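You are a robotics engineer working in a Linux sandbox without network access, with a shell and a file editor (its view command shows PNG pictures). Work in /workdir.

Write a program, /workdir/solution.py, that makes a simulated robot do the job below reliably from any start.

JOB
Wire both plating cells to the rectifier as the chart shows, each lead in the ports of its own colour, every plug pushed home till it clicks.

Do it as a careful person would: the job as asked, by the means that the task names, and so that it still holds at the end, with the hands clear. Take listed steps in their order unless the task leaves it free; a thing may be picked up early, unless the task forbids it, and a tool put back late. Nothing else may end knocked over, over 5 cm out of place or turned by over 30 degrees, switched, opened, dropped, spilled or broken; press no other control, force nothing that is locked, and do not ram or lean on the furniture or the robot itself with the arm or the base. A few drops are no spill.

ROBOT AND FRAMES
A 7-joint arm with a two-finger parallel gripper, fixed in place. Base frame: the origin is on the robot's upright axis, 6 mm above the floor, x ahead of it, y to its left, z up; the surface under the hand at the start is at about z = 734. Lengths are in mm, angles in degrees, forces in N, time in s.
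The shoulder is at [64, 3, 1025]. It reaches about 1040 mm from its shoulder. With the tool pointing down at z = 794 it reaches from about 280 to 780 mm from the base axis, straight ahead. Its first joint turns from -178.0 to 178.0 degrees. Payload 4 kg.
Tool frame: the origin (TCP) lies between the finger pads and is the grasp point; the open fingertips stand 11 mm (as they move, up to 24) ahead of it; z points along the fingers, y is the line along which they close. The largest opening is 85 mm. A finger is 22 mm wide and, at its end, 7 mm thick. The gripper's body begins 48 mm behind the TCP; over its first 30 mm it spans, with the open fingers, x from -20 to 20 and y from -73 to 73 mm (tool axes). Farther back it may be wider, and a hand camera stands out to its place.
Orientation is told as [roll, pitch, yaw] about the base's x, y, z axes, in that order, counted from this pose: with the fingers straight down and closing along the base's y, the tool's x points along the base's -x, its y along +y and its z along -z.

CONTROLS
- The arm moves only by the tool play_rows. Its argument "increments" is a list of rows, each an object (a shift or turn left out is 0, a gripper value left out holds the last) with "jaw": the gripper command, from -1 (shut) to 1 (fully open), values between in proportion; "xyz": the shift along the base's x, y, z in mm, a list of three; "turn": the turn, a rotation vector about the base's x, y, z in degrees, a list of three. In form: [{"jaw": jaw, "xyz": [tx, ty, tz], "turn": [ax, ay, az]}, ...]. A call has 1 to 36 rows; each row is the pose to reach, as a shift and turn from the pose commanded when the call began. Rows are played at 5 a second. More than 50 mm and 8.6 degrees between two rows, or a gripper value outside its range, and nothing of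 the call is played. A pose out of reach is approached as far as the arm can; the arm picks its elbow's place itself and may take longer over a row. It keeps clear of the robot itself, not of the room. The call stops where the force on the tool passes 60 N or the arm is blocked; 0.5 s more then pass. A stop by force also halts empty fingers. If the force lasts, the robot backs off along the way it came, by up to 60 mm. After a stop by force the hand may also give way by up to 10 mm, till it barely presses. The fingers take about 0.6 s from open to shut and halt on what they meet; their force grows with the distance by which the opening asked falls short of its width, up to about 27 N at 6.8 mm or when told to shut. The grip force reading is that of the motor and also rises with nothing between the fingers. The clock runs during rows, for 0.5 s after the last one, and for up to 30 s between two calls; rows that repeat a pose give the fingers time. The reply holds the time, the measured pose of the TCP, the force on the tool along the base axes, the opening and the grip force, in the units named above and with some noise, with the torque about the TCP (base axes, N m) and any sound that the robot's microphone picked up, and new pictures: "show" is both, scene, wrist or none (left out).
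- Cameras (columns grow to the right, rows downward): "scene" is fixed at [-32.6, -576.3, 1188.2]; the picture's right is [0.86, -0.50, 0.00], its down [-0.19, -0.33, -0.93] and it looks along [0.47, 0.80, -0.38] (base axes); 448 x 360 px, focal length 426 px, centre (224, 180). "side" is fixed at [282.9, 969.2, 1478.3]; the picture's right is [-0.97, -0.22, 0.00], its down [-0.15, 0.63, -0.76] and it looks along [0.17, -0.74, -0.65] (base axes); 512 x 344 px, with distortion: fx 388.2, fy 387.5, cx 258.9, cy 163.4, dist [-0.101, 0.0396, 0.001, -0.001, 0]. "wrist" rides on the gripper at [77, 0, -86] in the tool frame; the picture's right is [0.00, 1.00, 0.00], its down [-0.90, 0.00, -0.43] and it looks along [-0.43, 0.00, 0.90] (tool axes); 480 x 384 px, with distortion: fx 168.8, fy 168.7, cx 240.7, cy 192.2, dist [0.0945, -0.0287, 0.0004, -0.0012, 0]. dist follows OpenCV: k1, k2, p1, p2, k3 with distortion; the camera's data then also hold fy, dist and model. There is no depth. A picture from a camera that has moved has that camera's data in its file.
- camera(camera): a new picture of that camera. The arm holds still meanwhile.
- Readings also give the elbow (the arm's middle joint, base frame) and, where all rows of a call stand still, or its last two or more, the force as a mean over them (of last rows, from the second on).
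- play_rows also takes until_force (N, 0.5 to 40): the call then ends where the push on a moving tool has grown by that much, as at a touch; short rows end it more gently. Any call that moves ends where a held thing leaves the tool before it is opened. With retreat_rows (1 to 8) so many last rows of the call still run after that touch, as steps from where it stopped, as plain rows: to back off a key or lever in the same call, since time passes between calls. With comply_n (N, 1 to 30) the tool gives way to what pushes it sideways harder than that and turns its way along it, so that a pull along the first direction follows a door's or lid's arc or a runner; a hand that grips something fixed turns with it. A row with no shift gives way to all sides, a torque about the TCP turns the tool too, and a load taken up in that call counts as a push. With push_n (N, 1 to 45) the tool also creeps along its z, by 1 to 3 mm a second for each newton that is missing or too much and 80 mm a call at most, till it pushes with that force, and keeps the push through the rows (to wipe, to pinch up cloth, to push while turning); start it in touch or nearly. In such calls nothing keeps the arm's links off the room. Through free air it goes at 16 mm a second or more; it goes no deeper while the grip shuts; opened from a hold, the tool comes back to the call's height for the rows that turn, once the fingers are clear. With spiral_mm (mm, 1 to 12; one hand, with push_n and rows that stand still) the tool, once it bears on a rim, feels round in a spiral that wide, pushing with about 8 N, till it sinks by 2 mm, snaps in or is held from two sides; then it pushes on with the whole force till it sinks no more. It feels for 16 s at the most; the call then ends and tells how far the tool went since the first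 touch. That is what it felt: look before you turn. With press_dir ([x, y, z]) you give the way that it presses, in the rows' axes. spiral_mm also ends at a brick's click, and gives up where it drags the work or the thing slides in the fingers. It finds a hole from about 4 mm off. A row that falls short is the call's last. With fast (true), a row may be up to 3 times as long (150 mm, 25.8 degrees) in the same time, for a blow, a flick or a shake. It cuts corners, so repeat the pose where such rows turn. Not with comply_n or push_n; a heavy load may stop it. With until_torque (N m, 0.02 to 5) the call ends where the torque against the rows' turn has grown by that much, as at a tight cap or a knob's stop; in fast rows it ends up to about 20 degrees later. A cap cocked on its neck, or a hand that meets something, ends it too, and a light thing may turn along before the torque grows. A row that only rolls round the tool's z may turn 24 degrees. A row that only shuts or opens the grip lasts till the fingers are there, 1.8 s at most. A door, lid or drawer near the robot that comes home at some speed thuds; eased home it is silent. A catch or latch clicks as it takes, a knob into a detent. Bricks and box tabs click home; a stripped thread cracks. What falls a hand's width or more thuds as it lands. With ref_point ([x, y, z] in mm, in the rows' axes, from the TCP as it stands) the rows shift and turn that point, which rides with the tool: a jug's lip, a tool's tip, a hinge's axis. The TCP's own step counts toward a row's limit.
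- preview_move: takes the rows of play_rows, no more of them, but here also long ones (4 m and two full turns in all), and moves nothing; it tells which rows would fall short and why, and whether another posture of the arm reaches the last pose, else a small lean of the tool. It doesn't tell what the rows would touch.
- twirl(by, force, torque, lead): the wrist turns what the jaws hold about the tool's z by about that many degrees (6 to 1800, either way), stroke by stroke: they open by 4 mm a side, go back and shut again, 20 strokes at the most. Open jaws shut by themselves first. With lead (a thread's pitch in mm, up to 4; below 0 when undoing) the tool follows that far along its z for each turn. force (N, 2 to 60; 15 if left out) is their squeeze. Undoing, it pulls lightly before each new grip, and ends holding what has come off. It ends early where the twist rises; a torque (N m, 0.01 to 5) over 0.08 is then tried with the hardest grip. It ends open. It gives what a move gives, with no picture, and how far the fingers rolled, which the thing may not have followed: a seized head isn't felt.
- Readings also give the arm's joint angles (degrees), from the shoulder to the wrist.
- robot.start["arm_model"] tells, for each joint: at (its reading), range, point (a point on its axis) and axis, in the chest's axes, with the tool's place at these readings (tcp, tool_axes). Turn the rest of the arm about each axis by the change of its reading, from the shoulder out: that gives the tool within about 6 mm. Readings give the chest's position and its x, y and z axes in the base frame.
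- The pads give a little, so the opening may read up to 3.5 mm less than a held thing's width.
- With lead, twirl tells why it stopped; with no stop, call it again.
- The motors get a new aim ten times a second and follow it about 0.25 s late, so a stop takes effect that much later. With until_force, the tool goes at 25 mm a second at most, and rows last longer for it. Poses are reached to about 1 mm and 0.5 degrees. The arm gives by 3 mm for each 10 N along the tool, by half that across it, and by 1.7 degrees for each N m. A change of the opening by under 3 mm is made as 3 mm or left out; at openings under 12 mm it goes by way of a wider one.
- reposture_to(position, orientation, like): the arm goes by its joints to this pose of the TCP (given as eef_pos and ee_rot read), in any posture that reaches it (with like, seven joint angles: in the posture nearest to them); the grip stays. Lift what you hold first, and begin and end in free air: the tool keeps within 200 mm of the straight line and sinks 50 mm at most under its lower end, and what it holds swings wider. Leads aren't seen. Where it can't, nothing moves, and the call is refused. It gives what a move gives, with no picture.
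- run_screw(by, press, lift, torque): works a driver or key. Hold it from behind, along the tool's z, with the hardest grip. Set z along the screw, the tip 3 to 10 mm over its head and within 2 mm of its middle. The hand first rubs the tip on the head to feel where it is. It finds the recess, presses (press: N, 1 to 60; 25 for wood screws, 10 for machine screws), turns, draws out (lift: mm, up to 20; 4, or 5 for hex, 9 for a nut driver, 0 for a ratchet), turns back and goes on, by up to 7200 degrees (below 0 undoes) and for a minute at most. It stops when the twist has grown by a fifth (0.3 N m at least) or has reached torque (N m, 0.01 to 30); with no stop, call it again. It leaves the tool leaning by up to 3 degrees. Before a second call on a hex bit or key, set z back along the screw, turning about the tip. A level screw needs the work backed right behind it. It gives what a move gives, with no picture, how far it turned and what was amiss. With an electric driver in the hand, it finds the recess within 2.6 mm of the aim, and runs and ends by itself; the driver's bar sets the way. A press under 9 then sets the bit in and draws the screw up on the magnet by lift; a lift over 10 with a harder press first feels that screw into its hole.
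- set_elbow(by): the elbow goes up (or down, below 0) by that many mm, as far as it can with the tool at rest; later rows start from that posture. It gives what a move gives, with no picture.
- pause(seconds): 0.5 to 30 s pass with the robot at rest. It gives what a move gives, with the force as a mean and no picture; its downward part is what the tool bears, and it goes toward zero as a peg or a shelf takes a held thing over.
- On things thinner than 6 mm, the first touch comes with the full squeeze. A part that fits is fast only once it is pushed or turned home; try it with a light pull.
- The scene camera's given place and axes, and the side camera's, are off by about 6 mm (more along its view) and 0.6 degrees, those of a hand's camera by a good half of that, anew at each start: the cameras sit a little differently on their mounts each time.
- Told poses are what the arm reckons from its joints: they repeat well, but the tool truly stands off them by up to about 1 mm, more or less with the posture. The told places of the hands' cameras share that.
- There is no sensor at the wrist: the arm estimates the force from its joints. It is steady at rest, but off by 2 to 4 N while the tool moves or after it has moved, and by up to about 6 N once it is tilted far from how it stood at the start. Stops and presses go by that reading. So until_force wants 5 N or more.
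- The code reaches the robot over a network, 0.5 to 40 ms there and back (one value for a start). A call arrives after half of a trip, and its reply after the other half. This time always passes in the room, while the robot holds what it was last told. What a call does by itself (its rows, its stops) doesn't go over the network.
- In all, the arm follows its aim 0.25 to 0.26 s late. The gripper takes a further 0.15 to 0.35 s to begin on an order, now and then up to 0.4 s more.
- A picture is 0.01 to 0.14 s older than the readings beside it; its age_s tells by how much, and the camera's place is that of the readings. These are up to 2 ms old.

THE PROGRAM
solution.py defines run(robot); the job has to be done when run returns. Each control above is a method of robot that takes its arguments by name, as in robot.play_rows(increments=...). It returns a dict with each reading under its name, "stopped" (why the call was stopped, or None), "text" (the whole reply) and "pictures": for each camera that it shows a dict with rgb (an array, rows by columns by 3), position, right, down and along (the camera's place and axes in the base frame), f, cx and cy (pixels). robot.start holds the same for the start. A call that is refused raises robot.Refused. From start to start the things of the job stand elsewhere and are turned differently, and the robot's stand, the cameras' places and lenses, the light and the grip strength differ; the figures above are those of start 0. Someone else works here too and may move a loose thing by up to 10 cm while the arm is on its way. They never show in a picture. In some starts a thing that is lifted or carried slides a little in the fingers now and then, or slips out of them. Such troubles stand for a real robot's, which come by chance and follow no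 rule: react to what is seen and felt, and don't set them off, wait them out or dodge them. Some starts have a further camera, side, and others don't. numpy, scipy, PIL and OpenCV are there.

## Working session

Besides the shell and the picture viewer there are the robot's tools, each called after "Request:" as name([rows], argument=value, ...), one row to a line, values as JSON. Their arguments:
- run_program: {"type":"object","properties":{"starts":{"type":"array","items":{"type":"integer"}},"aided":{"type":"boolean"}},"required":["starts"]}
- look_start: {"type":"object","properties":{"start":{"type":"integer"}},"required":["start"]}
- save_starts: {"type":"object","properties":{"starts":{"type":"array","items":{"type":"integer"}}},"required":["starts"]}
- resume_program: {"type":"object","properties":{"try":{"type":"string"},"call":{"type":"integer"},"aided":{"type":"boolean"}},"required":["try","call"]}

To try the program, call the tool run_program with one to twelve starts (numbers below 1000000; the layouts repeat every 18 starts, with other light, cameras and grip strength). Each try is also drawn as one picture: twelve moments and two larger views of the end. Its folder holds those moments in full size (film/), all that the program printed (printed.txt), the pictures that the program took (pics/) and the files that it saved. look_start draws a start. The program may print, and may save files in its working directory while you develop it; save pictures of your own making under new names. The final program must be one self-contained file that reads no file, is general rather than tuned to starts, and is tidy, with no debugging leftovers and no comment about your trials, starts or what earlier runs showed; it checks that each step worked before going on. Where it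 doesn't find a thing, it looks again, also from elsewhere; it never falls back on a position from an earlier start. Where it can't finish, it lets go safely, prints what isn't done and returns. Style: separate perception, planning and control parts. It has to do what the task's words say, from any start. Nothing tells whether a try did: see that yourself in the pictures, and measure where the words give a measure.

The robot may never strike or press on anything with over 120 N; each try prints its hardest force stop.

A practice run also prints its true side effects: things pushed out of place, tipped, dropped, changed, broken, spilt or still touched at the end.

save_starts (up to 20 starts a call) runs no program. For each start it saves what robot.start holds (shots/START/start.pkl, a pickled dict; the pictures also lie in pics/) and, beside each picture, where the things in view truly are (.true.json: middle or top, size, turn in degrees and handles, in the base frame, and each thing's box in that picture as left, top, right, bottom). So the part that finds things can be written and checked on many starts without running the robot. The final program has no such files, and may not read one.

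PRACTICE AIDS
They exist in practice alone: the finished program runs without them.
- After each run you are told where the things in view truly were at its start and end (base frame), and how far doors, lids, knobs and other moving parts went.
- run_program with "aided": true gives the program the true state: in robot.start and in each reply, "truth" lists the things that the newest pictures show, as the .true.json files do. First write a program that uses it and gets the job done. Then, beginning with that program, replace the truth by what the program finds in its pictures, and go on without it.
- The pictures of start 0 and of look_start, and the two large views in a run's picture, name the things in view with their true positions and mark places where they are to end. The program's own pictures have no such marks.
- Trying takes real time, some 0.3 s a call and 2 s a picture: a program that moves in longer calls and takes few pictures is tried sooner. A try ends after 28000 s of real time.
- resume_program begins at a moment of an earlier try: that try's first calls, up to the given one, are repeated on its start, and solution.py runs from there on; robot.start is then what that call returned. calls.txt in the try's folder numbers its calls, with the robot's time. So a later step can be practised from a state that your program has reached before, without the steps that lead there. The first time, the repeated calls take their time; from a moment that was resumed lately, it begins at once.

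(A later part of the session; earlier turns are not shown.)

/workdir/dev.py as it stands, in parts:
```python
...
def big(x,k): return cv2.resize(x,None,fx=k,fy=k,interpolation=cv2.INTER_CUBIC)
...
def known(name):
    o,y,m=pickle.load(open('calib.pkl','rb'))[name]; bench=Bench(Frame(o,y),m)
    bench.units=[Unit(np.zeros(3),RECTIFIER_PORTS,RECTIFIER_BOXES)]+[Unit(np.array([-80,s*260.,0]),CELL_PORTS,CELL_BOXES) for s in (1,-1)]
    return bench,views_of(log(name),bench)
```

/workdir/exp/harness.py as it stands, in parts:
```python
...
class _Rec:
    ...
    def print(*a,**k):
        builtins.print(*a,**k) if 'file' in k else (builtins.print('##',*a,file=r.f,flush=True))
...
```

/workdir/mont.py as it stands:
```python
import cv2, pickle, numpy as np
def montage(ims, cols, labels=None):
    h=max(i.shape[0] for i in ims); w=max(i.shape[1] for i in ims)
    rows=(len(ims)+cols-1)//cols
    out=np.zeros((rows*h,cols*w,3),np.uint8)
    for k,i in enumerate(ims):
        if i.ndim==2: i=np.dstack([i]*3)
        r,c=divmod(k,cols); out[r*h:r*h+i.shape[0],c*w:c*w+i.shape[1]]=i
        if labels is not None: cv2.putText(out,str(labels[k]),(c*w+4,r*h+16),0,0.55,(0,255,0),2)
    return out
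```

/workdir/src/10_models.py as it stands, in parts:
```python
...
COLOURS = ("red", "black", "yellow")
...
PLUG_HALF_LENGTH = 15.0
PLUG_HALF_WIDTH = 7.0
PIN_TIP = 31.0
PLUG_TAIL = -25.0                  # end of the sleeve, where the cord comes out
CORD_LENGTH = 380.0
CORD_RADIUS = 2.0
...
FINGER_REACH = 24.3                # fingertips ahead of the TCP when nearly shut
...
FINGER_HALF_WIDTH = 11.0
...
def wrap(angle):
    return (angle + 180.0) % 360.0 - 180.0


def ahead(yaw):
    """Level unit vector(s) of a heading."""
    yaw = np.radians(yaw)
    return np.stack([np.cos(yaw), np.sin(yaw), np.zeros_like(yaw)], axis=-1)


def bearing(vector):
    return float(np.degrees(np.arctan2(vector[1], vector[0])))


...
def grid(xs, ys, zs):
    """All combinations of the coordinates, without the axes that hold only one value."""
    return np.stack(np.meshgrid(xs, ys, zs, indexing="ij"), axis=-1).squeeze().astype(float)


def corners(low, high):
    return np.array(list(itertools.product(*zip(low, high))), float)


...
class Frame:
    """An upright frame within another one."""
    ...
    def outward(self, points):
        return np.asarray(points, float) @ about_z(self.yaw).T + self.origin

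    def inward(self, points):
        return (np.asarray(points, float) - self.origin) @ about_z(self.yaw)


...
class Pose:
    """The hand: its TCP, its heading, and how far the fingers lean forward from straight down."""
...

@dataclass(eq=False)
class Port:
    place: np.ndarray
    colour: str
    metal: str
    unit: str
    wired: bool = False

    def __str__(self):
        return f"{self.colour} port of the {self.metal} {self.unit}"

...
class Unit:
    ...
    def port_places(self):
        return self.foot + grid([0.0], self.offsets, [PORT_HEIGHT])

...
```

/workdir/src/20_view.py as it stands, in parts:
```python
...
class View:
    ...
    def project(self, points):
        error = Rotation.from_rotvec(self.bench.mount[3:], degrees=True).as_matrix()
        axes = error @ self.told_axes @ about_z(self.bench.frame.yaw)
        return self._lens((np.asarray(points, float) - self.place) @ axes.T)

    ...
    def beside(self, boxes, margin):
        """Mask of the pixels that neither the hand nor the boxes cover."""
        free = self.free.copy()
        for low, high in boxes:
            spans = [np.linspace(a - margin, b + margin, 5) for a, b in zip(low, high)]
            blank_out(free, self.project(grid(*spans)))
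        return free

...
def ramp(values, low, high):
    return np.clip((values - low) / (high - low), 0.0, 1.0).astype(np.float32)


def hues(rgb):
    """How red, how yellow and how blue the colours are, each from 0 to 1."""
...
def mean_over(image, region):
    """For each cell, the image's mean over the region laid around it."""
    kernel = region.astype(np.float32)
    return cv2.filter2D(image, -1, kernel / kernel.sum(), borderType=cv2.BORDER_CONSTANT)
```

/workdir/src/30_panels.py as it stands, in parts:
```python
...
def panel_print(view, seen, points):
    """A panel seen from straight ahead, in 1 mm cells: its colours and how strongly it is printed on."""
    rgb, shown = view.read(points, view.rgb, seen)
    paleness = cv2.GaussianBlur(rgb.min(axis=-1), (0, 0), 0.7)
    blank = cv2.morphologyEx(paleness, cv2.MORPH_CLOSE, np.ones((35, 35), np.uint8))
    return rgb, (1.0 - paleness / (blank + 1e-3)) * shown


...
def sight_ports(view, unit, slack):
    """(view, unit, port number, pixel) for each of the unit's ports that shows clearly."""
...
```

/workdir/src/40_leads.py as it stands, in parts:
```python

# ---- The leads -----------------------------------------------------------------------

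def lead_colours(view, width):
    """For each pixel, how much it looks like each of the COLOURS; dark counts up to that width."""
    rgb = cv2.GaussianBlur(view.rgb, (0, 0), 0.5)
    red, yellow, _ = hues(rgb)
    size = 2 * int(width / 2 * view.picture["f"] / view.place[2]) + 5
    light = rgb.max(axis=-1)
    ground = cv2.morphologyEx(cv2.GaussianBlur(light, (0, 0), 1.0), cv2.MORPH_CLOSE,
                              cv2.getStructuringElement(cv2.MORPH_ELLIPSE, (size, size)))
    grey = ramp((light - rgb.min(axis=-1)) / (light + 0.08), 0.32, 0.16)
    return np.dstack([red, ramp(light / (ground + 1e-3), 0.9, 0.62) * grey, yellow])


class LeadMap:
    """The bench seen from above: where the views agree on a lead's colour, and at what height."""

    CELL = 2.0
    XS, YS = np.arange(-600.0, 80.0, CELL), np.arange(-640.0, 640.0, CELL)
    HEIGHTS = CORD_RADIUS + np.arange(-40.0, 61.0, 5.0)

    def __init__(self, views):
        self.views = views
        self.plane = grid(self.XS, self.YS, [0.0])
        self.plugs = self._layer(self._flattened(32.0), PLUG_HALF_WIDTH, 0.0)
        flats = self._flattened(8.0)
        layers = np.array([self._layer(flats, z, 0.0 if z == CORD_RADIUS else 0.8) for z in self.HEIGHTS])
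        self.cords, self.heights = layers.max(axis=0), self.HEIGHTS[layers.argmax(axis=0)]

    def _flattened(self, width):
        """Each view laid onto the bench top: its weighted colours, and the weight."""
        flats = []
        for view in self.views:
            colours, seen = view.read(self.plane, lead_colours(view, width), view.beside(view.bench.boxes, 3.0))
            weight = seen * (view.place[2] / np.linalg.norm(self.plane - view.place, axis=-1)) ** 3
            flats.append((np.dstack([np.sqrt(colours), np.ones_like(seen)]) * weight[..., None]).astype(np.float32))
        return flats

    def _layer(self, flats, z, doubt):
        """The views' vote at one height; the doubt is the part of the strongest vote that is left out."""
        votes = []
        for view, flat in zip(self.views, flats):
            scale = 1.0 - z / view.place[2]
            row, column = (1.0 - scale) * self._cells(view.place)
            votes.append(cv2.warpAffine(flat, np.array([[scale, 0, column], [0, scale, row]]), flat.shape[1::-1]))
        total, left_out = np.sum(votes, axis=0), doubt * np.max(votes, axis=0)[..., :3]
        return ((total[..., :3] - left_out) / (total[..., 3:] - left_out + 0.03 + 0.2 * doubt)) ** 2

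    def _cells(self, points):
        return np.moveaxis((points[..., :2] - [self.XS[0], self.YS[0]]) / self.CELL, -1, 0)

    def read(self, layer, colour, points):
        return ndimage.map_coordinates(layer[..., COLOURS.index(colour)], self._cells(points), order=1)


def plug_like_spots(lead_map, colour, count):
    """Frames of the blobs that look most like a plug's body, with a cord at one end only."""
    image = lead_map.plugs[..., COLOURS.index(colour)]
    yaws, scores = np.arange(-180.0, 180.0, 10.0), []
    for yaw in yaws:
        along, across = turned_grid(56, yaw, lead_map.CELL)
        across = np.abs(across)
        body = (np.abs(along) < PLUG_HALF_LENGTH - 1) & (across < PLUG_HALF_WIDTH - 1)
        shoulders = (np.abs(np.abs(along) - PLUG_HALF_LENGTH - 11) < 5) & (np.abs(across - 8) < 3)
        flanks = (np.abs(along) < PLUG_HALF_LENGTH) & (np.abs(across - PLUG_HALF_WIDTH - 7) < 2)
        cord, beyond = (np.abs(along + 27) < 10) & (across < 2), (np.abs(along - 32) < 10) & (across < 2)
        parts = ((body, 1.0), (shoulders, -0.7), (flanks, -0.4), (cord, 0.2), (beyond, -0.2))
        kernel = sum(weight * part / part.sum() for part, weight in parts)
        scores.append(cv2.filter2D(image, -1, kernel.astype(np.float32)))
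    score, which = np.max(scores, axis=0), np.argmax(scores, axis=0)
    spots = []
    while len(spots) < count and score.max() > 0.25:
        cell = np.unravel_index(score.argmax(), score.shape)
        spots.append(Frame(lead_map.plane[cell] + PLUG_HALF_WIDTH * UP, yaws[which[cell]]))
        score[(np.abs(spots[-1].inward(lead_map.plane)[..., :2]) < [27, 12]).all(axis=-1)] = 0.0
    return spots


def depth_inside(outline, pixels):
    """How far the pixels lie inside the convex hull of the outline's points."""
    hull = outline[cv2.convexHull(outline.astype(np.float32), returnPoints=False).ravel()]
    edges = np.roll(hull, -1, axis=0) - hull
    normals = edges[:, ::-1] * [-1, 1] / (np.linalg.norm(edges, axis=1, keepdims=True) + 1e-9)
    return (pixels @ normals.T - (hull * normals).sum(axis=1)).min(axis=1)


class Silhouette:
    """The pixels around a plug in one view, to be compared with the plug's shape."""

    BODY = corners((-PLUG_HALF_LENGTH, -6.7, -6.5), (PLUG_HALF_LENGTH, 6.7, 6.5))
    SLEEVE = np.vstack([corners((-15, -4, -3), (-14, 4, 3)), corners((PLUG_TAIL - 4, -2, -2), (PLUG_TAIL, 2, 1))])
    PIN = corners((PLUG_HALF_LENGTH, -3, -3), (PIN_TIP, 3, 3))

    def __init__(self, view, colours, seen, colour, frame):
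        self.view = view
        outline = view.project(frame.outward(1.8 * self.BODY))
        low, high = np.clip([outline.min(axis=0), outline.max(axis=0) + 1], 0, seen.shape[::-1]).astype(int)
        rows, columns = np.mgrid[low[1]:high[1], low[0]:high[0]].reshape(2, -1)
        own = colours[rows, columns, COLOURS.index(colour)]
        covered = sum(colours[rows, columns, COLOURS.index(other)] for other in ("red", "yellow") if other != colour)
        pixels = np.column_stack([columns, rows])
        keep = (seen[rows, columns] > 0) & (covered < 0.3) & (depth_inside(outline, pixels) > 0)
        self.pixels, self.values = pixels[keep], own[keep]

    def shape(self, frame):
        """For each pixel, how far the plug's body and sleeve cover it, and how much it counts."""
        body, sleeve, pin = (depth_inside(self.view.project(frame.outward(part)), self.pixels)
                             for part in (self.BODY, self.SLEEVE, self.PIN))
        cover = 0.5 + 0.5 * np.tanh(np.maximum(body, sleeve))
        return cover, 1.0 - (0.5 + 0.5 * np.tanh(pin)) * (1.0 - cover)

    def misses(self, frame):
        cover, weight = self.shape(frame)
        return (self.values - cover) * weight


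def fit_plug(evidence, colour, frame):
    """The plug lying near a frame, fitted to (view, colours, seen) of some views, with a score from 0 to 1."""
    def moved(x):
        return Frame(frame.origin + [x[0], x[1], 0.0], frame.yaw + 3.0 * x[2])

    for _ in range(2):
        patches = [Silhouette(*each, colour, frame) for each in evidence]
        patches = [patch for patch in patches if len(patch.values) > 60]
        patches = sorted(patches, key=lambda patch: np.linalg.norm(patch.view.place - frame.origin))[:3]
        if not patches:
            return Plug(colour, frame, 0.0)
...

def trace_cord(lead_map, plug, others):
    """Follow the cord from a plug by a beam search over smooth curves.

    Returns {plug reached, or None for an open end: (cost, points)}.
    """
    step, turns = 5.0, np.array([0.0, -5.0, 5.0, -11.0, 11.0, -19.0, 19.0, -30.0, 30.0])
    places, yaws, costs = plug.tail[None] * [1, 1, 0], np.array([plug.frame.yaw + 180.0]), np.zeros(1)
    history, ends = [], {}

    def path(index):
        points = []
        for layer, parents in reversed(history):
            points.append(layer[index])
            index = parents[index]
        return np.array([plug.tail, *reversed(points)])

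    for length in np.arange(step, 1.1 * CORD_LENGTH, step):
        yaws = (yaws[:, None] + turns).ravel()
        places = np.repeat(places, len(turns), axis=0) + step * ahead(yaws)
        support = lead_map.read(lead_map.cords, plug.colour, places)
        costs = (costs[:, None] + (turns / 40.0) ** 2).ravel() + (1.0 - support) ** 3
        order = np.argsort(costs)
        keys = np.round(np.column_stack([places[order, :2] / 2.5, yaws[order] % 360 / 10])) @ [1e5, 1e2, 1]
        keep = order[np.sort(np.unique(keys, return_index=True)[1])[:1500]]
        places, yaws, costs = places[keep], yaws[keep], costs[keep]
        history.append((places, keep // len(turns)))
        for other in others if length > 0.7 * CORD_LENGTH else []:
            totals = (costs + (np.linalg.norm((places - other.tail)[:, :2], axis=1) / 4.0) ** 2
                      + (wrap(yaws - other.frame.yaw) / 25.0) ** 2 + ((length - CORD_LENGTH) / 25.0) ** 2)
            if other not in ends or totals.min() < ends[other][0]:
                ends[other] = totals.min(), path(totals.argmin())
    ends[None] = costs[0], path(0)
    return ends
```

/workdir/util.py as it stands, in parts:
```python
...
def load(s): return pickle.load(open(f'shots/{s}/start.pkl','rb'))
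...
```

View /workdir/v/a.png

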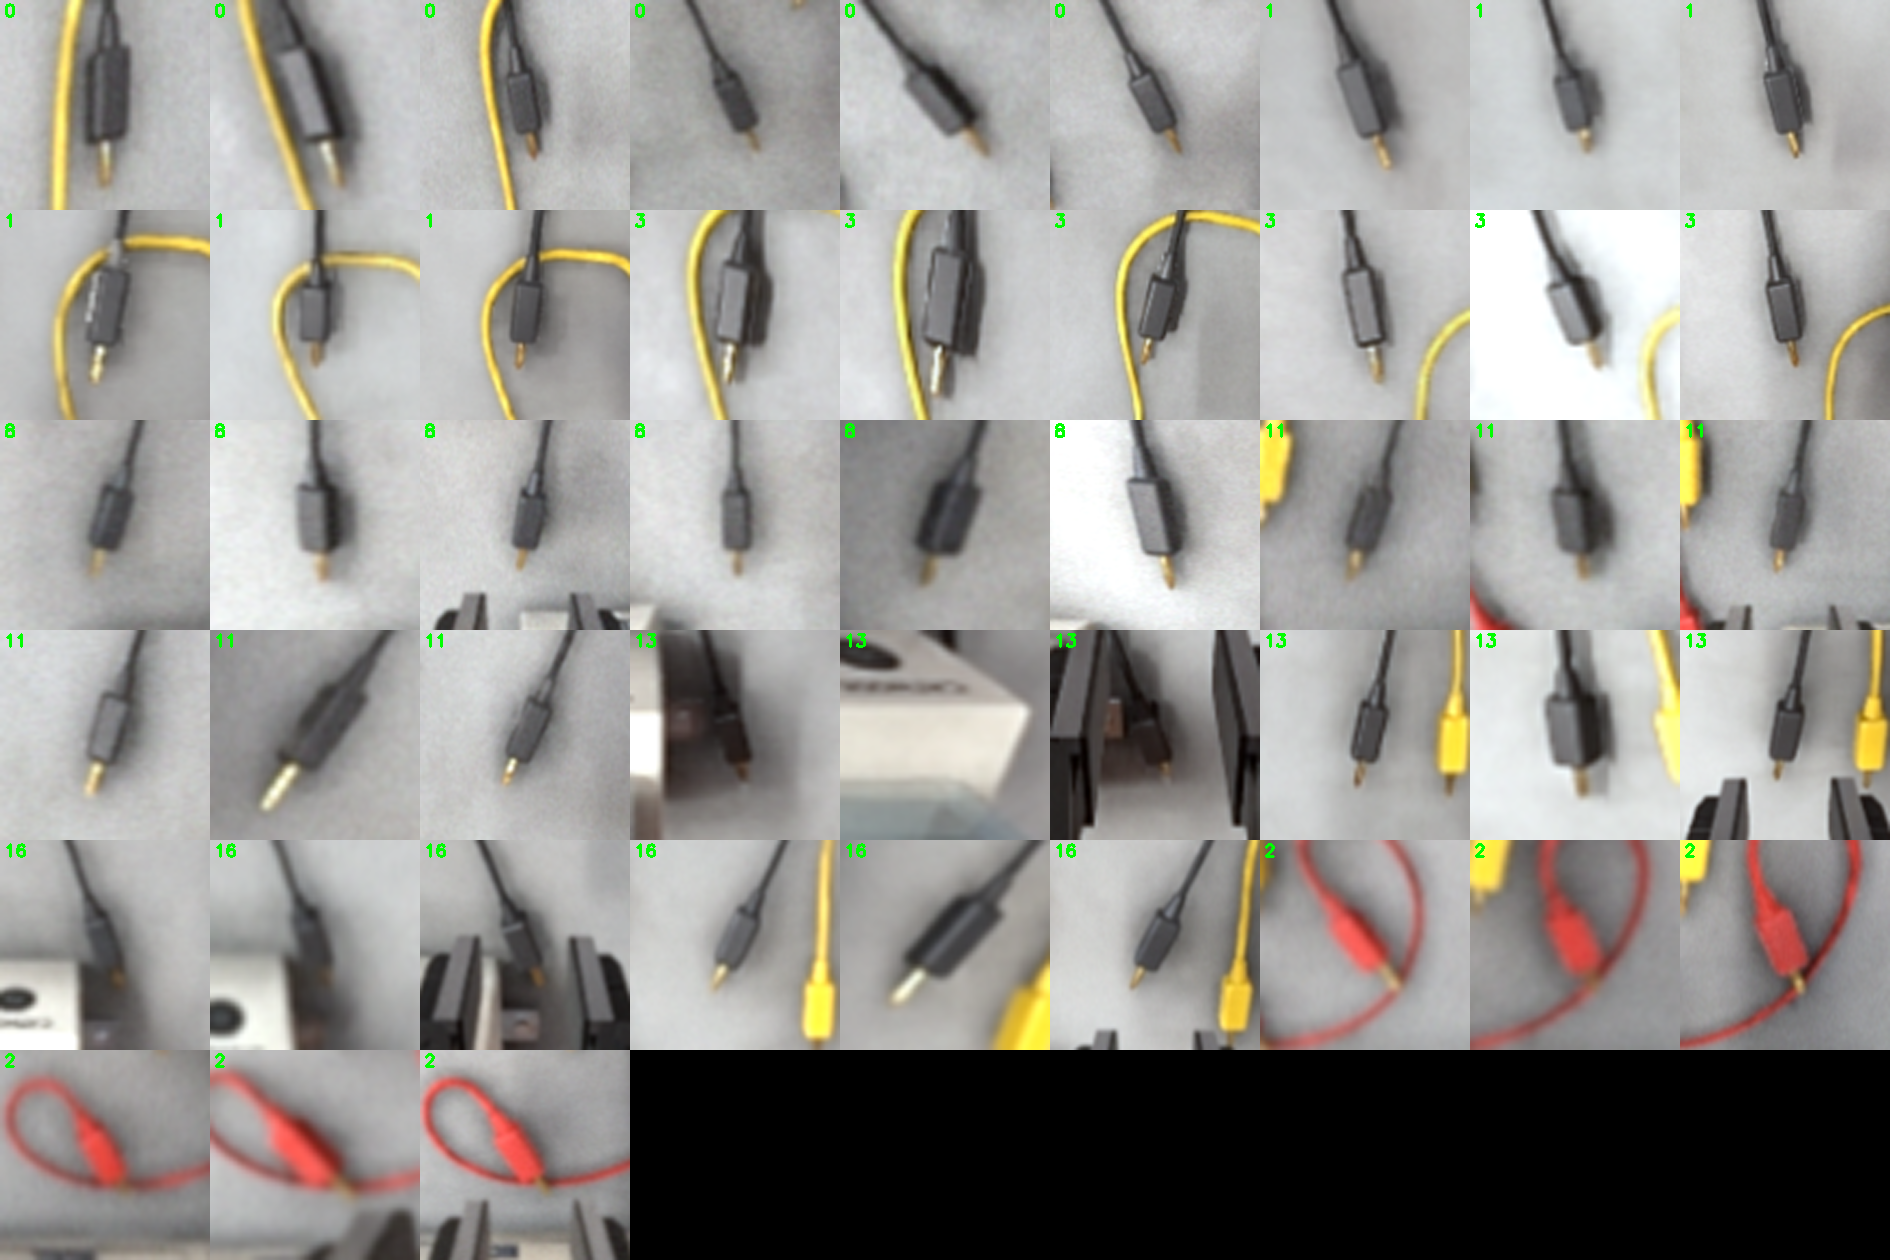

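```bash
cd /workdir && cat > t3.py <<'E'
from dev import *
for s in range(18):
    d=pickle.load(open(f'shots/{s}/start.pkl','rb'))
    print(s,d['joint angles'],d['eef_pos'],d['ee_rot'],d['elbow'])
print(d['arm_model'])
E
python t3.py; head -3 runs/007_start1/trace.txt; head -3 runs/007_start6/trace.txt
```

```text
0 [128.0, -39.5, 82.1, 85.9, 39.6, 98.1, 138.5] [459.8, 9.5, 1092.6] [0.0, 0.0, 0.0] [230.2, -201.2, 1353.1]
1 [-43.7, 37.4, -92.8, 86.3, 37.5, 94.6, 133.7] [445.6, 48.5, 1082.6] [0.0, -0.1, 0.0] [233.0, -181.9, 1362.9]
2 [-7.4, 16.9, -43.1, 91.8, 11.9, 76.1, 142.6] [414.9, 167.8, 1044.4] [-0.1, 0.0, 0.0] [176.0, -21.9, 1428.8]
3 [19.1, 13.2, 38.0, 86.0, -8.2, 83.5, -160.9] [454.5, -68.8, 1087.7] [0.1, 0.0, 0.0] [156.9, 26.0, 1433.0]
4 [-36.3, 26.9, -69.5, 89.7, 25.6, 81.1, 145.0] [455.2, 66.3, 1047.4] [-0.1, -0.1, 0.1] [204.0, -117.0, 1403.1]
5 [85.6, 20.0, -1.2, 81.5, 0.6, 78.4, 93.1] [86.8, 451.7, 1048.4] [0.1, -0.1, 0.1] [76.1, 143.0, 1419.8]
6 [10.3, 14.6, 32.6, 89.7, -8.0, 77.9, -156.9] [454.3, -101.0, 1055.1] [0.0, 0.0, 0.0] [169.0, 12.9, 1431.1]
7 [-118.4, -28.2, -71.5, 88.4, -27.1, 100.0, -135.8] [375.5, -27.8, 1135.1] [0.0, -0.1, 0.1] [148.8, 184.0, 1392.9]
8 [57.0, 14.1, -3.3, 89.2, 0.8, 76.9, 119.6] [264.9, 351.7, 1051.7] [-0.1, 0.1, 0.1] [119.8, 83.0, 1433.0]
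9 [-13.4, 13.9, -42.6, 93.0, 9.6, 76.8, 149.5] [413.4, 131.7, 1054.0] [0.0, 0.0, 0.1] [152.9, -29.0, 1433.9]
10 [-26.1, 20.5, -64.0, 89.2, 18.5, 81.8, 140.9] [421.7, 131.7, 1069.0] [0.1, -0.1, 0.0] [183.8, -70.0, 1421.0]
11 [32.5, 26.6, -7.7, 74.8, 3.5, 78.7, 140.0] [453.1, 300.9, 1031.6] [0.1, -0.1, 0.1] [221.0, 96.1, 1401.0]
12 [-33.4, 15.4, -64.5, 82.5, 13.9, 90.7, 149.9] [412.5, 97.5, 1127.8] [0.0, 0.0, 0.0] [143.9, -66.2, 1432.1]
13 [18.3, 23.1, -21.6, 66.8, 8.3, 91.6, 141.9] [459.8, 244.7, 1113.3] [0.0, 0.0, 0.0] [216.0, 45.0, 1413.0]
14 [126.9, -39.9, 80.0, 82.5, 40.3, 102.0, 139.9] [460.4, -4.8, 1112.5] [0.1, -0.2, -0.3] [228.0, -205.2, 1352.0]
15 [3.2, 11.9, 22.3, 90.3, -4.5, 78.7, -160.5] [441.9, -98.2, 1064.5] [0.0, 0.0, 0.0] [148.9, -1.0, 1436.1]
16 [39.1, 19.9, -0.2, 73.7, 0.0, 86.4, 140.8] [413.0, 290.1, 1091.1] [0.0, 0.0, 0.0] [175.1, 86.0, 1419.9]
17 [14.0, 27.6, -25.5, 72.9, 11.6, 82.0, 141.4] [487.5, 240.3, 1047.1] [0.0, 0.0, 0.0] [248.0, 40.9, 1399.0]
{'at': [14.03, 27.57, -25.52, 72.92, 11.63, 82.0, 141.38], 'range': [[-175.0, 175.0], [-126.0, 126.0], [-175.0, 175.0], [2.0, 145.0], [-175.0, 175.0], [-117.0, 117.0], [-175.0, 175.0]], 'point': [[60.0, 0.0, -128.4], [61.3, -5.2, 0.0], [157.3, 12.2, 186.5], [248.0, 40.8, 374.2], [405.6, 174.6, 346.6], [487.5, 240.2, 331.8], [487.4, 240.3, 164.4]], 'axis': [[0.0, 0.0, 1.0], [-0.2424, 0.9702, 0.0], [-0.4491, -0.1122, -0.8864], [-0.5893, 0.783, 0.1994], [-0.7739, -0.6178, 0.1389], [-0.6239, 0.7815, -0.0002], [-0.0003, 0.0, 1.0]], 'slides': [False, False, False, False, False, False, False], 'tcp': [487.5, 240.3, 22.3], 'tool_axes': [[-1.0, 0.0003, -0.0003], [0.0003, 1.0, 0.0], [0.0003, 0.0, -1.0]]}
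1 reposture_to REFUSED it found no way there; nothing moved
## False
2 1.6  [491.6, 172.1, 1080.6] [0.0, -25.0, 22.0] F [0.9, -2.4, -1.6] w 85.2 0.1 q [-39, 35, -99, 100, 52, 69, 135]  
1 10.3  [422.9, 140.9, 1080.3] [-0.1, -10.2, 21.9] F [0.4, 1.4, -1.3] w 85.1 0.0 q [-42, 30, -96, 96, -145, -79, -35]  
## True
2 11.4  [496.3, 171.4, 1079.9] [0.0, -24.5, 22.0] F [-1.6, 1.7, -0.6] w 85.1 0.1 q [-40, 30, -93, 99, -134, -64, -39]  
```

View /workdir/start0/pics/000_scene.png

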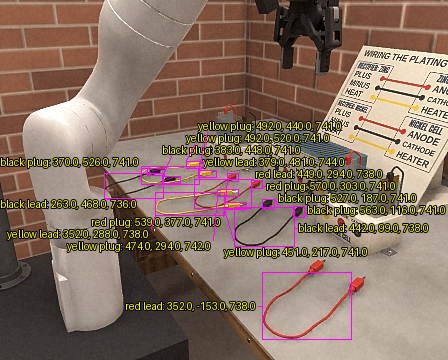

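```bash
cd /workdir && python - <<'E'
s=open('src/10_models.py').read()
s=s.replace("CORD_LENGTH = 380.0","CORD_LENGTH = 360.0")
a=s.index('@dataclass(eq=False)\nclass Port:'); b=s.index('    def __str__')
s=s[:a]+'''@dataclass(eq=False)
class Port:
    place: np.ndarray
    colour: str
    metal: str
    unit: str
    wired: bool = False

'''+s[b:]
a=s.index('@dataclass(eq=False)\nclass Plug:')
s=s[:a].rstrip()+'''

    def mate(self, port):
        """The port that the chart joins this one to."""
        return next(p for p in self.ports if p is not port and (p.colour, p.metal) == (port.colour, port.metal))


@dataclass(eq=False)
class Plug:
    """One end of a lead: loose on the bench, or home in a port."""
    colour: str
    frame: Frame
    score: float = 1.0             # how surely it was seen
    port: Port = None
    partner: "Plug" = None
    cord: np.ndarray = None        # points along the cord, from this plug on

    @property
    def place(self):
        return self.frame.origin

    @property
    def tail(self):
        return self.frame.outward([PLUG_TAIL, 0.0, 0.0])


@dataclass
class Grip:
    """How the fingers take something that lies along a frame's x, at the height of a plug's axis."""
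    lean: float
    along: float                   # the pads' middle
    above_bench: float             # the fingers' lowest corner
    opening: float

    def pose(self, frame):
        lean = np.radians(self.lean)
        rise = self.above_bench + FINGER_REACH * np.cos(lean) + FINGER_HALF_WIDTH * np.sin(lean) - PLUG_HALF_WIDTH
        return Pose(frame.outward([self.along - rise * np.tan(lean), 0.0, rise]), frame.yaw, self.lean)


class Trouble(Exception):
    """A step did not work."""
'''
open('src/10_models.py','w').write(s)

s=open('src/30_panels.py').read()
s+='''

def read_ports(bench, sightings):
    """The twelve ports with their colours and metals, three to each channel and cell."""
    ring = grid([0.0], [-6.0, 0.0, 6.0], [-6.0, 6.0])
    groups = []
    for unit in bench.units:
        for first in range(0, len(unit.offsets), 3):
            places = unit.port_places[first:first + 3]
            views = [[view for view, u, k, _ in sightings if u is unit and k == first + n] for n in range(3)]
            if not all(views):
                raise Trouble("not all ports were seen")
            looks = []
            for place, shown_in in zip(places, views):
                red, yellow, _ = hues(np.array([view.read(place + ring, view.rgb)[0] for view in shown_in]))
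                looks.append({"red": red.mean(), "yellow": yellow.mean(), "black": 0.0})
            colours = max(itertools.permutations(COLOURS), key=lambda order: sum(map(dict.get, looks, order)))
            groups.append((unit is bench.units[0], label_width(views[1], places[1]), places, colours))
    groups.sort(key=lambda group: group[:2])
    return [Port(place, colour, metal, "channel" if on_rectifier else "cell")
            for (on_rectifier, _, places, colours), metal in zip(groups, itertools.cycle(("zinc", "nickel")))
            for place, colour in zip(places, colours)]


def label_width(views, place):
    """Width of the metal's name that is printed below a middle port; zinc is the shorter word."""
    ys = np.arange(-52.0, 53.0)
    points = place + grid([0.0], ys, np.arange(-30.0, -17.0))
    ink = np.median([panel_print(view, view.free, points)[1].mean(axis=1) for view in views], axis=0)
    return float(np.ptp(ys[ink >= 0.5 * ink.max()]))
'''
open('src/30_panels.py','w').write(s)

s=open('src/40_leads.py').read()
s=s.replace('''    red, yellow, _ = hues(rgb)
    size''','''    red, yellow, _ = hues(rgb)
    size''')
s=s.replace('''    """For each pixel, how much it looks like each of the COLOURS; dark counts up to that width."""''','''    """For each pixel, how much it looks like each of the COLOURS and like brass; dark counts up to that width."""''')
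s=s.replace('''    return np.dstack([red, ramp(light / (ground + 1e-3), 0.9, 0.62) * grey, yellow])''','''    brass = ramp((rgb[..., :2].min(axis=-1) - rgb[..., 2]) / (light + 0.08), 0.02, 0.2)
    return np.dstack([red, ramp(light / (ground + 1e-3), 0.9, 0.62) * grey, yellow, brass])''')
s=s.replace("doubt * np.max(votes, axis=0)[..., :3]","doubt * np.max(votes, axis=0)[..., :-1]").replace("(total[..., :3] - left_out) / (total[..., 3:]","(total[..., :-1] - left_out) / (total[..., -1:]")
s=s.replace('''        scores.append(cv2.filter2D(image, -1, kernel.astype(np.float32)))
''','''        pin = mean_over(brass, (np.abs(along - PIN_TIP + 8) < 5) & (across < 2))
        scores.append(cv2.filter2D(image, -1, kernel.astype(np.float32)) * (0.6 + 0.4 * np.sqrt(pin.clip(0.0))))
''').replace('''    image = lead_map.plugs[..., COLOURS.index(colour)]
''','''    image, brass = lead_map.plugs[..., COLOURS.index(colour)], lead_map.plugs[..., -1]
''').replace("score.max() > 0.25","score.max() > 0.15").replace("with a cord at one end only","with a cord at one end and a pin at the other")
a=s.index('class Silhouette:'); b=s.index('def trace_cord')
s=s[:a]+'''class Silhouette:
    """The pixels around a plug in one view, to be compared with the plug's shape."""

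    BODY = corners((-PLUG_HALF_LENGTH, -6.7, -6.5), (PLUG_HALF_LENGTH, 6.7, 6.5))
    SLEEVE = np.vstack([corners((-15, -4, -3), (-14, 4, 3)), corners((PLUG_TAIL - 8, -2, -2), (PLUG_TAIL, 2, 1))])
    PIN = corners((PLUG_HALF_LENGTH, -2, -1.5), (PIN_TIP - 1, 2, 1.5))
    SURROUNDINGS = corners((PLUG_TAIL - 6, -13, -8), (PIN_TIP + 4, 13, 8))

    def __init__(self, view, colours, seen, colour, frame):
        self.view = view
        outline = view.project(frame.outward(self.SURROUNDINGS))
        low, high = np.clip([outline.min(axis=0), outline.max(axis=0) + 1], 0, seen.shape[::-1]).astype(int)
        rows, columns = np.mgrid[low[1]:high[1], low[0]:high[0]].reshape(2, -1)
        pixels, values = np.column_stack([columns, rows]), colours[rows, columns]
        covered = sum(values[:, COLOURS.index(other)] for other in ("red", "yellow") if other != colour) > 0.5
        near_pin = depth_inside(view.project(frame.outward(self.PIN)), pixels) > -3
        keep = (seen[rows, columns] > 0) & (near_pin | ~covered) & (depth_inside(outline, pixels) > 0)
        self.pixels, self.own, self.brass = pixels[keep], values[keep, COLOURS.index(colour)], values[keep, -1]
        self.outside_weight = 0.5 if colour == "black" else 1.0      # shadows are as dark as a black plug

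    def shape(self, frame):
        """For each pixel, how far it shows the plug's plastic, its pin, and what lies around them."""
        body, sleeve, pin = (0.5 + 0.5 * np.tanh(depth_inside(self.view.project(frame.outward(part)), self.pixels))
                             for part in (self.BODY, self.SLEEVE, self.PIN))
        plastic = np.maximum(body, sleeve)
        return plastic, pin * (1.0 - plastic), (1.0 - pin) * (1.0 - plastic)

    def misfit(self, frame):
        plastic, pin, around = self.shape(frame)
        return plastic @ (1.0 - self.own) + self.outside_weight * around @ self.own - 2.0 * pin @ (self.brass - 0.3)


def fit_plug(evidence, colour, frame):
    """The plug lying near a frame, fitted to (view, colours, seen) of some views, with a score up to 1."""
    def moved(x):
        return Frame(frame.outward([x[0], x[1], 0.0]), wrap(frame.yaw + 3.0 * x[2]))

    for _ in range(2):
        patches = [Silhouette(*each, colour, frame) for each in evidence]
        patches = [patch for patch in patches if len(patch.own) > 100]
        patches = sorted(patches, key=lambda patch: np.linalg.norm(patch.view.place - frame.origin))[:3]
        if not patches:
            return Plug(colour, frame, 0.0)
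        fit = minimize(lambda x: sum(patch.misfit(moved(x)) for patch in patches) + 0.1 * x @ x, np.zeros(3),
                       method="Nelder-Mead", options={"initial_simplex": 2.0 * np.eye(4, 3), "xatol": 0.15, "fatol": 1})
        frame = moved(fit.x)
    own, brass = np.concatenate([(patch.own, patch.brass) for patch in patches], axis=1)
    plastic, pin, around = np.concatenate([patch.shape(frame) for patch in patches], axis=1) ** 4
    contrast = own @ plastic / (plastic.sum() + 5.0) - own @ around / (around.sum() + 5.0)
    return Plug(colour, frame, contrast * (0.5 + 0.5 * ramp(brass @ pin / (pin.sum() + 0.1), 0.05, 0.3)))


'''+s[b:]
a=s.index('def trace_cord')
s=s[:a]+'''def trace_cord(lead_map, plug, others):
    """Follow the cord from a plug by a beam search over smooth curves.

    Returns {plug reached, or None for an open end: (cost, points)}.
    """
    turns = np.array([0.0, -5.0, 5.0, -11.0, 11.0, -19.0, 19.0, -30.0, 30.0])
    places, yaws, costs = plug.tail[None], np.array([plug.frame.yaw + 180.0]), np.zeros(1)
    history, ends = [], {}

    def path(index):
        points = []
        for layer, parents in reversed(history):
            points.append(layer[index])
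            index = parents[index]
        return np.array([plug.tail, *reversed(points)])

    for length in np.arange(CORD_STEP, 1.1 * CORD_LENGTH, CORD_STEP):
        yaws = (yaws[:, None] + turns).ravel()
        places = np.repeat(places, len(turns), axis=0) + CORD_STEP * ahead(yaws)
        support = lead_map.read(lead_map.cords, plug.colour, places)
        costs = (costs[:, None] + (turns / 35.0) ** 2).ravel() + (1.0 - support) ** 3
        order = np.argsort(costs)
        keys = np.round(np.column_stack([places[order, :2] / 2.5, yaws[order] % 360 / 10])) @ [1e5, 1e2, 1]
        keep = order[np.sort(np.unique(keys, return_index=True)[1])[:1500]]
        places, yaws, costs = places[keep], yaws[keep], costs[keep]
        history.append((places, keep // len(turns)))
        if length == CORD_LENGTH:
            ends[None] = costs[0], path(0)
        for other in others if length > 0.7 * CORD_LENGTH else []:
            totals = (costs + (np.linalg.norm((places - other.tail)[:, :2], axis=1) / 4.0) ** 2
                      + (wrap(yaws - other.frame.yaw) / 25.0) ** 2 + ((length - CORD_LENGTH) / 20.0) ** 2)
            if other not in ends or totals.min() < ends[other][0]:
                ends[other] = totals.min(), path(totals.argmin())
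    return ends


def gaps_between(points, others):
    """Level distances from each point to each of the others."""
    return np.linalg.norm(points[:, None, :2] - others[None, :, :2], axis=-1)


def find_leads(lead_map, colour, wired):
    """The leads of a colour that best explain the map, as pairs of plugs; wired are the ports that hold one.

    A plug that is only inferred from its cord gets the score 0.
    """
    plugs = [Plug(colour, port.seat, port=port) for port in wired]
    for spot in plug_like_spots(lead_map, colour, 7 - len(wired) if len(wired) < 4 else 0):
        fits = [fit_plug(lead_map.evidence, colour, Frame(spot.origin, spot.yaw + flip)) for flip in (0.0, 180.0)]
        plugs += [fit for fit in fits if fit.score > max(0.2, max(f.score for f in fits) - 0.12)]
    options = []
    for plug in plugs:
        apart = [other for other in plugs if np.linalg.norm(other.place - plug.place) > 11.0]
        for other, (cost, cord) in trace_cord(lead_map, plug, apart).items():
            doubt = 2.0 - plug.score - (other.score if other else 0.25)
            options.append((cost + 40.0 * doubt, [end for end in (plug, other) if end], cord))
    options = [option for option in options if option[0] < LOST_LEAD_COST]

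    def total_cost(choice):
        cost = sum(option[0] for option in choice) + LOST_LEAD_COST * (2 - len(choice))
        ends = [end for option in choice for end in option[1]]
        if any(np.linalg.norm(a.place - b.place) < 11.0 for a, b in itertools.combinations(ends, 2)):
            return np.inf
        if len(choice) == 2:
            cost += (gaps_between(choice[0][2], choice[1][2]).min(axis=1) < 3.0).sum()
        return cost + LOST_LEAD_COST * (len(wired) - sum(end.port is not None for end in ends))

    leads = []
    for _, ends, cord in min((c for n in range(3) for c in itertools.combinations(options, n)), key=total_cost):
        if len(ends) == 1:
            yaw = bearing(cord[-1] - cord[-3])
            ends.append(Plug(colour, Frame(np.array([*cord[-1, :2], PLUG_HALF_WIDTH]) - PLUG_TAIL * ahead(yaw), yaw), 0.0))
        cord[:, 2] = ndimage.median_filter(lead_map.read(lead_map.heights, colour, cord), 7)
        first, second = ends
        first.partner, first.cord, second.partner, second.cord = second, cord, first, cord[::-1]
        leads.append((first, second))
    return leads
'''
s=s.replace('''# ---- The leads -----------------------------------------------------------------------
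''','''# ---- The leads -----------------------------------------------------------------------

CORD_STEP = 5.0
LOST_LEAD_COST = 80.0

''')
s=s.replace('''        self.plugs = self._layer(self._flattened(32.0), PLUG_HALF_WIDTH, 0.0)
        flats = self._flattened(8.0)
''','''        self.evidence = [lead_evidence(view) for view in views]
        self.plugs = self._layer([self._flattened(*each) for each in self.evidence], PLUG_HALF_WIDTH, 0.0)
        flats = [self._flattened(view, lead_colours(view, 8.0), seen) for view, _, seen in self.evidence]
''')
a=s.index('    def _flattened'); b=s.index('    def _layer')
s=s[:a]+'''    def _flattened(self, view, colours, seen):
        """A view laid onto the bench top: its weighted colours, and the weight."""
        colours, seen = view.read(self.plane, colours, seen)
        weight = seen * (view.place[2] / np.linalg.norm(self.plane - view.place, axis=-1)) ** 3
        return (np.dstack([np.sqrt(colours), np.ones_like(seen)]) * weight[..., None]).astype(np.float32)

'''+s[b:]
s=s.replace('''class LeadMap:''','''def lead_evidence(view):
    return view, lead_colours(view, 32.0), view.beside(view.bench.boxes, 3.0)


class LeadMap:''')
open('src/40_leads.py','w').write(s)
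E
cat >> dev.py <<'E'

def show_map(m,leads,k=1):
    e=m.cords; im=np.clip(255*(1-e[...,0:1]*[1,1,0]-np.maximum(e[...,1:2],.6*m.plugs[...,1:2])*[1,1,1]-e[...,2:3]*[1,.3,.1]),0,255).astype(np.uint8)[::-1,::-1].copy()
    im=big(im,k)
    def px(p):
        c=np.moveaxis(m._cells(np.asarray(p)),0,-1); return np.round(((np.array(e.shape[:2])-.5-c)*k-.5)[...,::-1]).astype(np.int32)
    for a,b in leads:
        cv2.polylines(im,[px(a.cord)],False,(255,128,0),1)
        for p in (a,b): cv2.arrowedLine(im,px(p.tail),px(p.frame.outward([31,0,0])),(0,200,0) if p.score>.4 else (255,0,255),1,tipLength=.3)
    show_map.px=px
    return im
def truth_plugs(bench,V):
    T={tuple(np.round(np.array(t['centre'])/3)):t for v in V for t in v.truth or [] if 'plug' in t['name']}.values()
    return [Frame(bench.frame.inward(t['centre'])-3*ahead(t['yaw']+90-bench.frame.yaw),t['yaw']+90-bench.frame.yaw) for t in T]
def err(p,T):
    if not T: return ''
    q=min(T,key=lambda f:np.linalg.norm(f.origin-p.place)); d=q.inward(p.place)
    return '(%.1f %.1f %.0f)'%(d[0],d[1],wrap(p.frame.yaw-q.yaw)) if np.linalg.norm(d)<20 else '(?)'
E
cat > t2.py <<'E'
from dev import *
ims=[]
for name in ['006_start0']+[f'007_start{k}' for k in (1,2,3,6,8,9,10,11,13,16)]:
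    bench,V=known(name); t=time.time()
    S=[s for v in V[1:13] for u in bench.units for s in sight_ports(v,u,0)]
    P=read_ports(bench,S); 
    m=LeadMap(V[13:20]); T=truth_plugs(bench,V)
    leads=[l for c in COLOURS for l in find_leads(m,c,[])]
    print(name,round(time.time()-t,1),''.join(p.colour[0]+p.metal[0]+' ' for p in sorted(P,key=lambda p:-p.place[1])),[label_width([s[0] for s in S if np.allclose(s[1].port_places[s[2]],p.place)],p.place) for p in P[1::3]])
    print('  ',' '.join('%s%.2f%s'%(p.colour[0],p.score,err(p,T)) for l in leads for p in l))
    o=[]
    for p in [p for l in leads for p in l if p.colour=='black']:
        v=min(V[20:-1],key=lambda v:np.linalg.norm(v.place-p.place+[60,0,0])); q=fit_plug([lead_evidence(v)],p.colour,p.frame); o.append('%.2f%s'%(q.score,err(q,T)))
    print('   close',*o)
    ims.append(show_map(m,leads))
cv2.imwrite('v/a.png',montage(ims,3))
E
python t2.py
```

```text
006_start0 13.1 bz yz rz yz bz rz rn bn yn yn rn bn  [47.0, 60.0, 20.0, 30.0]
   r0.91(?) r0.93(?) r0.94(0.0 0.8 0) r0.94(-0.3 0.9 1) b0.87(-0.9 2.2 -1) b0.86(0.1 1.0 0) b0.57(-3.6 1.7 -1) b0.42(-6.5 -6.0 -21) y0.93(-1.3 1.5 0) y0.93(-1.9 1.3 0) y0.91(-1.2 1.1 -1) y0.93(-2.0 1.2 -1)
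   close 0.86(-0.2 1.1 -1) 0.86(0.0 1.8 -1) 0.39(-10.4 2.2 -0) 0.45(-14.4 -5.5 -22)
007_start1 15.5 bz yz rz yz bz rz rn bn yn yn rn bn  [46.0, 59.0, 19.0, 30.0]
   r0.95(-0.6 0.8 -1) r0.96(-1.3 1.0 -1) r0.94(?) r0.95(?) b0.81(-1.1 0.5 0) b0.77(0.1 1.0 -0) b0.53(-0.4 3.0 -3) b0.77(0.3 0.4 0) y0.95(-0.7 0.1 -0) y0.94(-0.7 0.6 0) y0.93(-1.9 0.4 -0) y0.91(-2.3 0.5 -1)
   close 0.73(-1.9 1.6 -3) 0.78(-0.7 1.5 -2) 0.71(-0.4 1.2 -2) 0.80(-0.4 0.6 -1)
007_start2 12.9 bz yz rz yz bz rz rn bn yn yn rn bn  [46.0, 59.0, 20.0, 30.0]
   r0.92(?) r0.93(?) r0.85(-0.9 -0.0 -0) r0.87(-0.0 -1.7 -1) b0.81(-1.0 0.5 -0) b0.84(-1.8 0.1 -0) b0.83(-0.4 0.2 -0) b0.77(-0.2 1.1 -1) y0.94(-1.4 -0.7 0) y0.91(-1.4 -0.7 1) y0.91(-2.0 -0.3 -0) y0.92(-2.1 -0.3 -0)
   close 0.82(-1.8 -0.1 1) 0.81(-2.6 0.1 -0) 0.73(-1.6 2.1 -3) 0.75(-1.4 1.9 -2)
007_start3 14.5 bz yz rz yz bz rz rn bn yn yn rn bn  [47.0, 59.0, 20.0, 31.0]
   r0.94(-1.0 1.3 1) r0.95(-0.6 0.8 0) r0.91(?) r0.87(?) b0.80(-0.2 1.0 0) b0.76(-0.4 1.1 0) b0.53(-2.1 2.7 0) b0.75(-0.3 -0.3 -4) y0.92(-2.6 1.8 -0) y0.93(-1.8 0.8 -0) y0.94(-2.8 1.6 -0) y0.94(-2.2 1.5 0)
   close 0.83(-0.6 1.4 -1) 0.85(-0.1 1.1 -1) 0.73(-2.0 2.3 -4) 0.72(-1.5 2.3 -4)
007_start6 13.1 bz yz rz yz bz rz rn bn yn yn rn bn  [46.0, 60.0, 20.0, 30.0]
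   r0.96(-1.4 -0.2 -1) r0.96(-1.1 -0.0 -0) r0.94(?) r0.94(?) b0.88(-0.7 -0.0 0) b0.84(-0.5 0.8 0) b0.83(-0.7 1.0 0) b0.79(-1.8 1.2 -0) y0.94(-0.9 -0.4 -0) y0.95(-1.1 -0.5 -0) y0.94(-1.8 0.0 -0) y0.93(-2.6 0.3 -0)
   close 0.77(-1.1 1.4 -2) 0.80(-0.4 1.7 -0) 0.90(-1.6 0.8 -1) 0.79(-0.9 1.1 -1)
007_start8 13.5 bz yz rz yz bz rz rn bn yn yn rn bn  [46.0, 60.0, 20.0, 30.0]
   r0.95(?) r0.95(?) r0.94(-1.7 1.8 -0) r0.94(-1.5 2.0 -0) b0.81(-0.9 1.7 -0) b0.84(-0.2 1.7 -1) b0.79(-2.5 3.2 -0) b0.79(-2.0 1.9 -0) y0.93(-1.6 1.0 0) y0.94(-1.4 0.4 1) y0.95(-1.7 1.2 0) y0.94(-1.8 1.6 0)
   close 0.87(-1.5 1.6 -1) 0.86(-1.0 1.8 0) 0.84(-2.3 2.5 -1) 0.84(-3.0 1.8 -1)
007_start9 14.5 bz yz rz yz bz rz rn bn yn yn rn bn  [46.0, 60.0, 20.0, 30.0]
   r0.94(?) r0.94(?) r0.92(-0.3 0.6 -0) r0.94(-0.9 0.5 0) b0.88(-0.8 0.6 -1) b0.80(-0.4 0.8 0) b0.84(-0.9 0.5 -1) b0.78(-1.0 0.8 -0) y0.94(-1.9 1.2 -1) y0.92(-1.0 -0.5 1) y0.93(-1.6 1.2 0) y0.94(-1.0 0.2 0)
   close 0.81(-1.8 2.1 -3) 0.82(-1.5 1.7 -2) 0.85(-1.5 0.9 -1) 0.78(-1.3 1.2 -1)
007_start10 14.4 bz yz rz yz bz rz rn bn yn yn rn bn  [46.0, 60.0, 20.0, 30.0]
   r0.95(0.1 1.3 -1) r0.95(-0.3 1.7 0) r0.91(?) r0.93(?) b0.84(0.3 0.1 -0) b0.90(0.9 -0.1 -0) b0.75(0.2 0.0 -0) b0.76(0.5 0.2 -1) y0.93(-1.1 0.5 1) y0.93(-1.2 1.6 -0) y0.93(-1.6 2.1 -0) y0.92(-2.3 2.1 0)
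   close 0.78(-1.2 1.0 -1) 0.80(-1.7 1.2 -1) 0.78(-0.2 1.1 -0) 0.78(0.5 1.1 -0)
007_start11 14.6 bz yz rz yz bz rz rn bn yn yn rn bn  [46.0, 60.0, 19.0, 30.0]
   r0.94(?) r0.93(?) r0.94(-1.2 1.6 0) r0.95(-1.1 0.5 0) b0.81(-1.4 1.9 -0) b0.73(-1.1 1.6 -0) b0.69(-1.6 1.3 0) b0.73(-1.1 0.7 0) y0.93(-1.0 1.3 -0) y0.93(-0.8 0.4 -0) y0.92(-1.8 0.9 0) y0.92(-2.0 0.9 0)
   close 0.84(-1.6 1.7 -1) 0.83(-1.8 2.3 -2) 0.79(-2.1 0.8 -0) 0.81(-0.5 1.4 -0)
007_start13 13.8 bz yz rz yz bz rz rn bn yn yn rn bn  [47.0, 60.0, 19.0, 30.0]
   r0.95(0.0 -0.2 -0) r0.95(-0.1 -0.3 -3) r0.95(?) r0.95(?) b0.89(-1.3 2.1 -1) b0.86(-0.7 1.3 0) b0.88(-1.5 -0.6 0) b0.36(-10.1 -1.6 3) y0.92(-1.9 0.1 0) y0.93(-2.0 0.7 0) y0.94(-1.1 -0.5 0) y0.94(-1.8 0.5 0)
   close 0.89(-1.5 0.7 -1) 0.91(-1.3 1.0 -1) 0.64(-4.5 2.7 -0) 0.44(-9.2 0.6 -0)
007_start16 13.3 bz yz rz yz bz rz rn bn yn yn rn bn  [46.0, 59.0, 19.0, 30.0]
   r0.95(-1.2 -0.1 -1) r0.95(-0.4 -0.4 -0) r0.94(?) r0.94(?) b0.82(-2.6 0.5 -0) b0.88(-1.4 0.5 -1) b0.62(-0.0 -0.6 -0) b0.92(-2.4 0.1 1) y0.92(-3.1 0.3 0) y0.92(-3.7 -0.2 -1) y0.92(-3.2 0.3 -0) y0.92(-2.8 -0.1 -1)
   close 0.87(-1.2 0.4 -1) 0.86(-0.4 0.8 -1) 0.47(-1.4 0.2 -0) 0.79(-3.3 1.9 -0)
```

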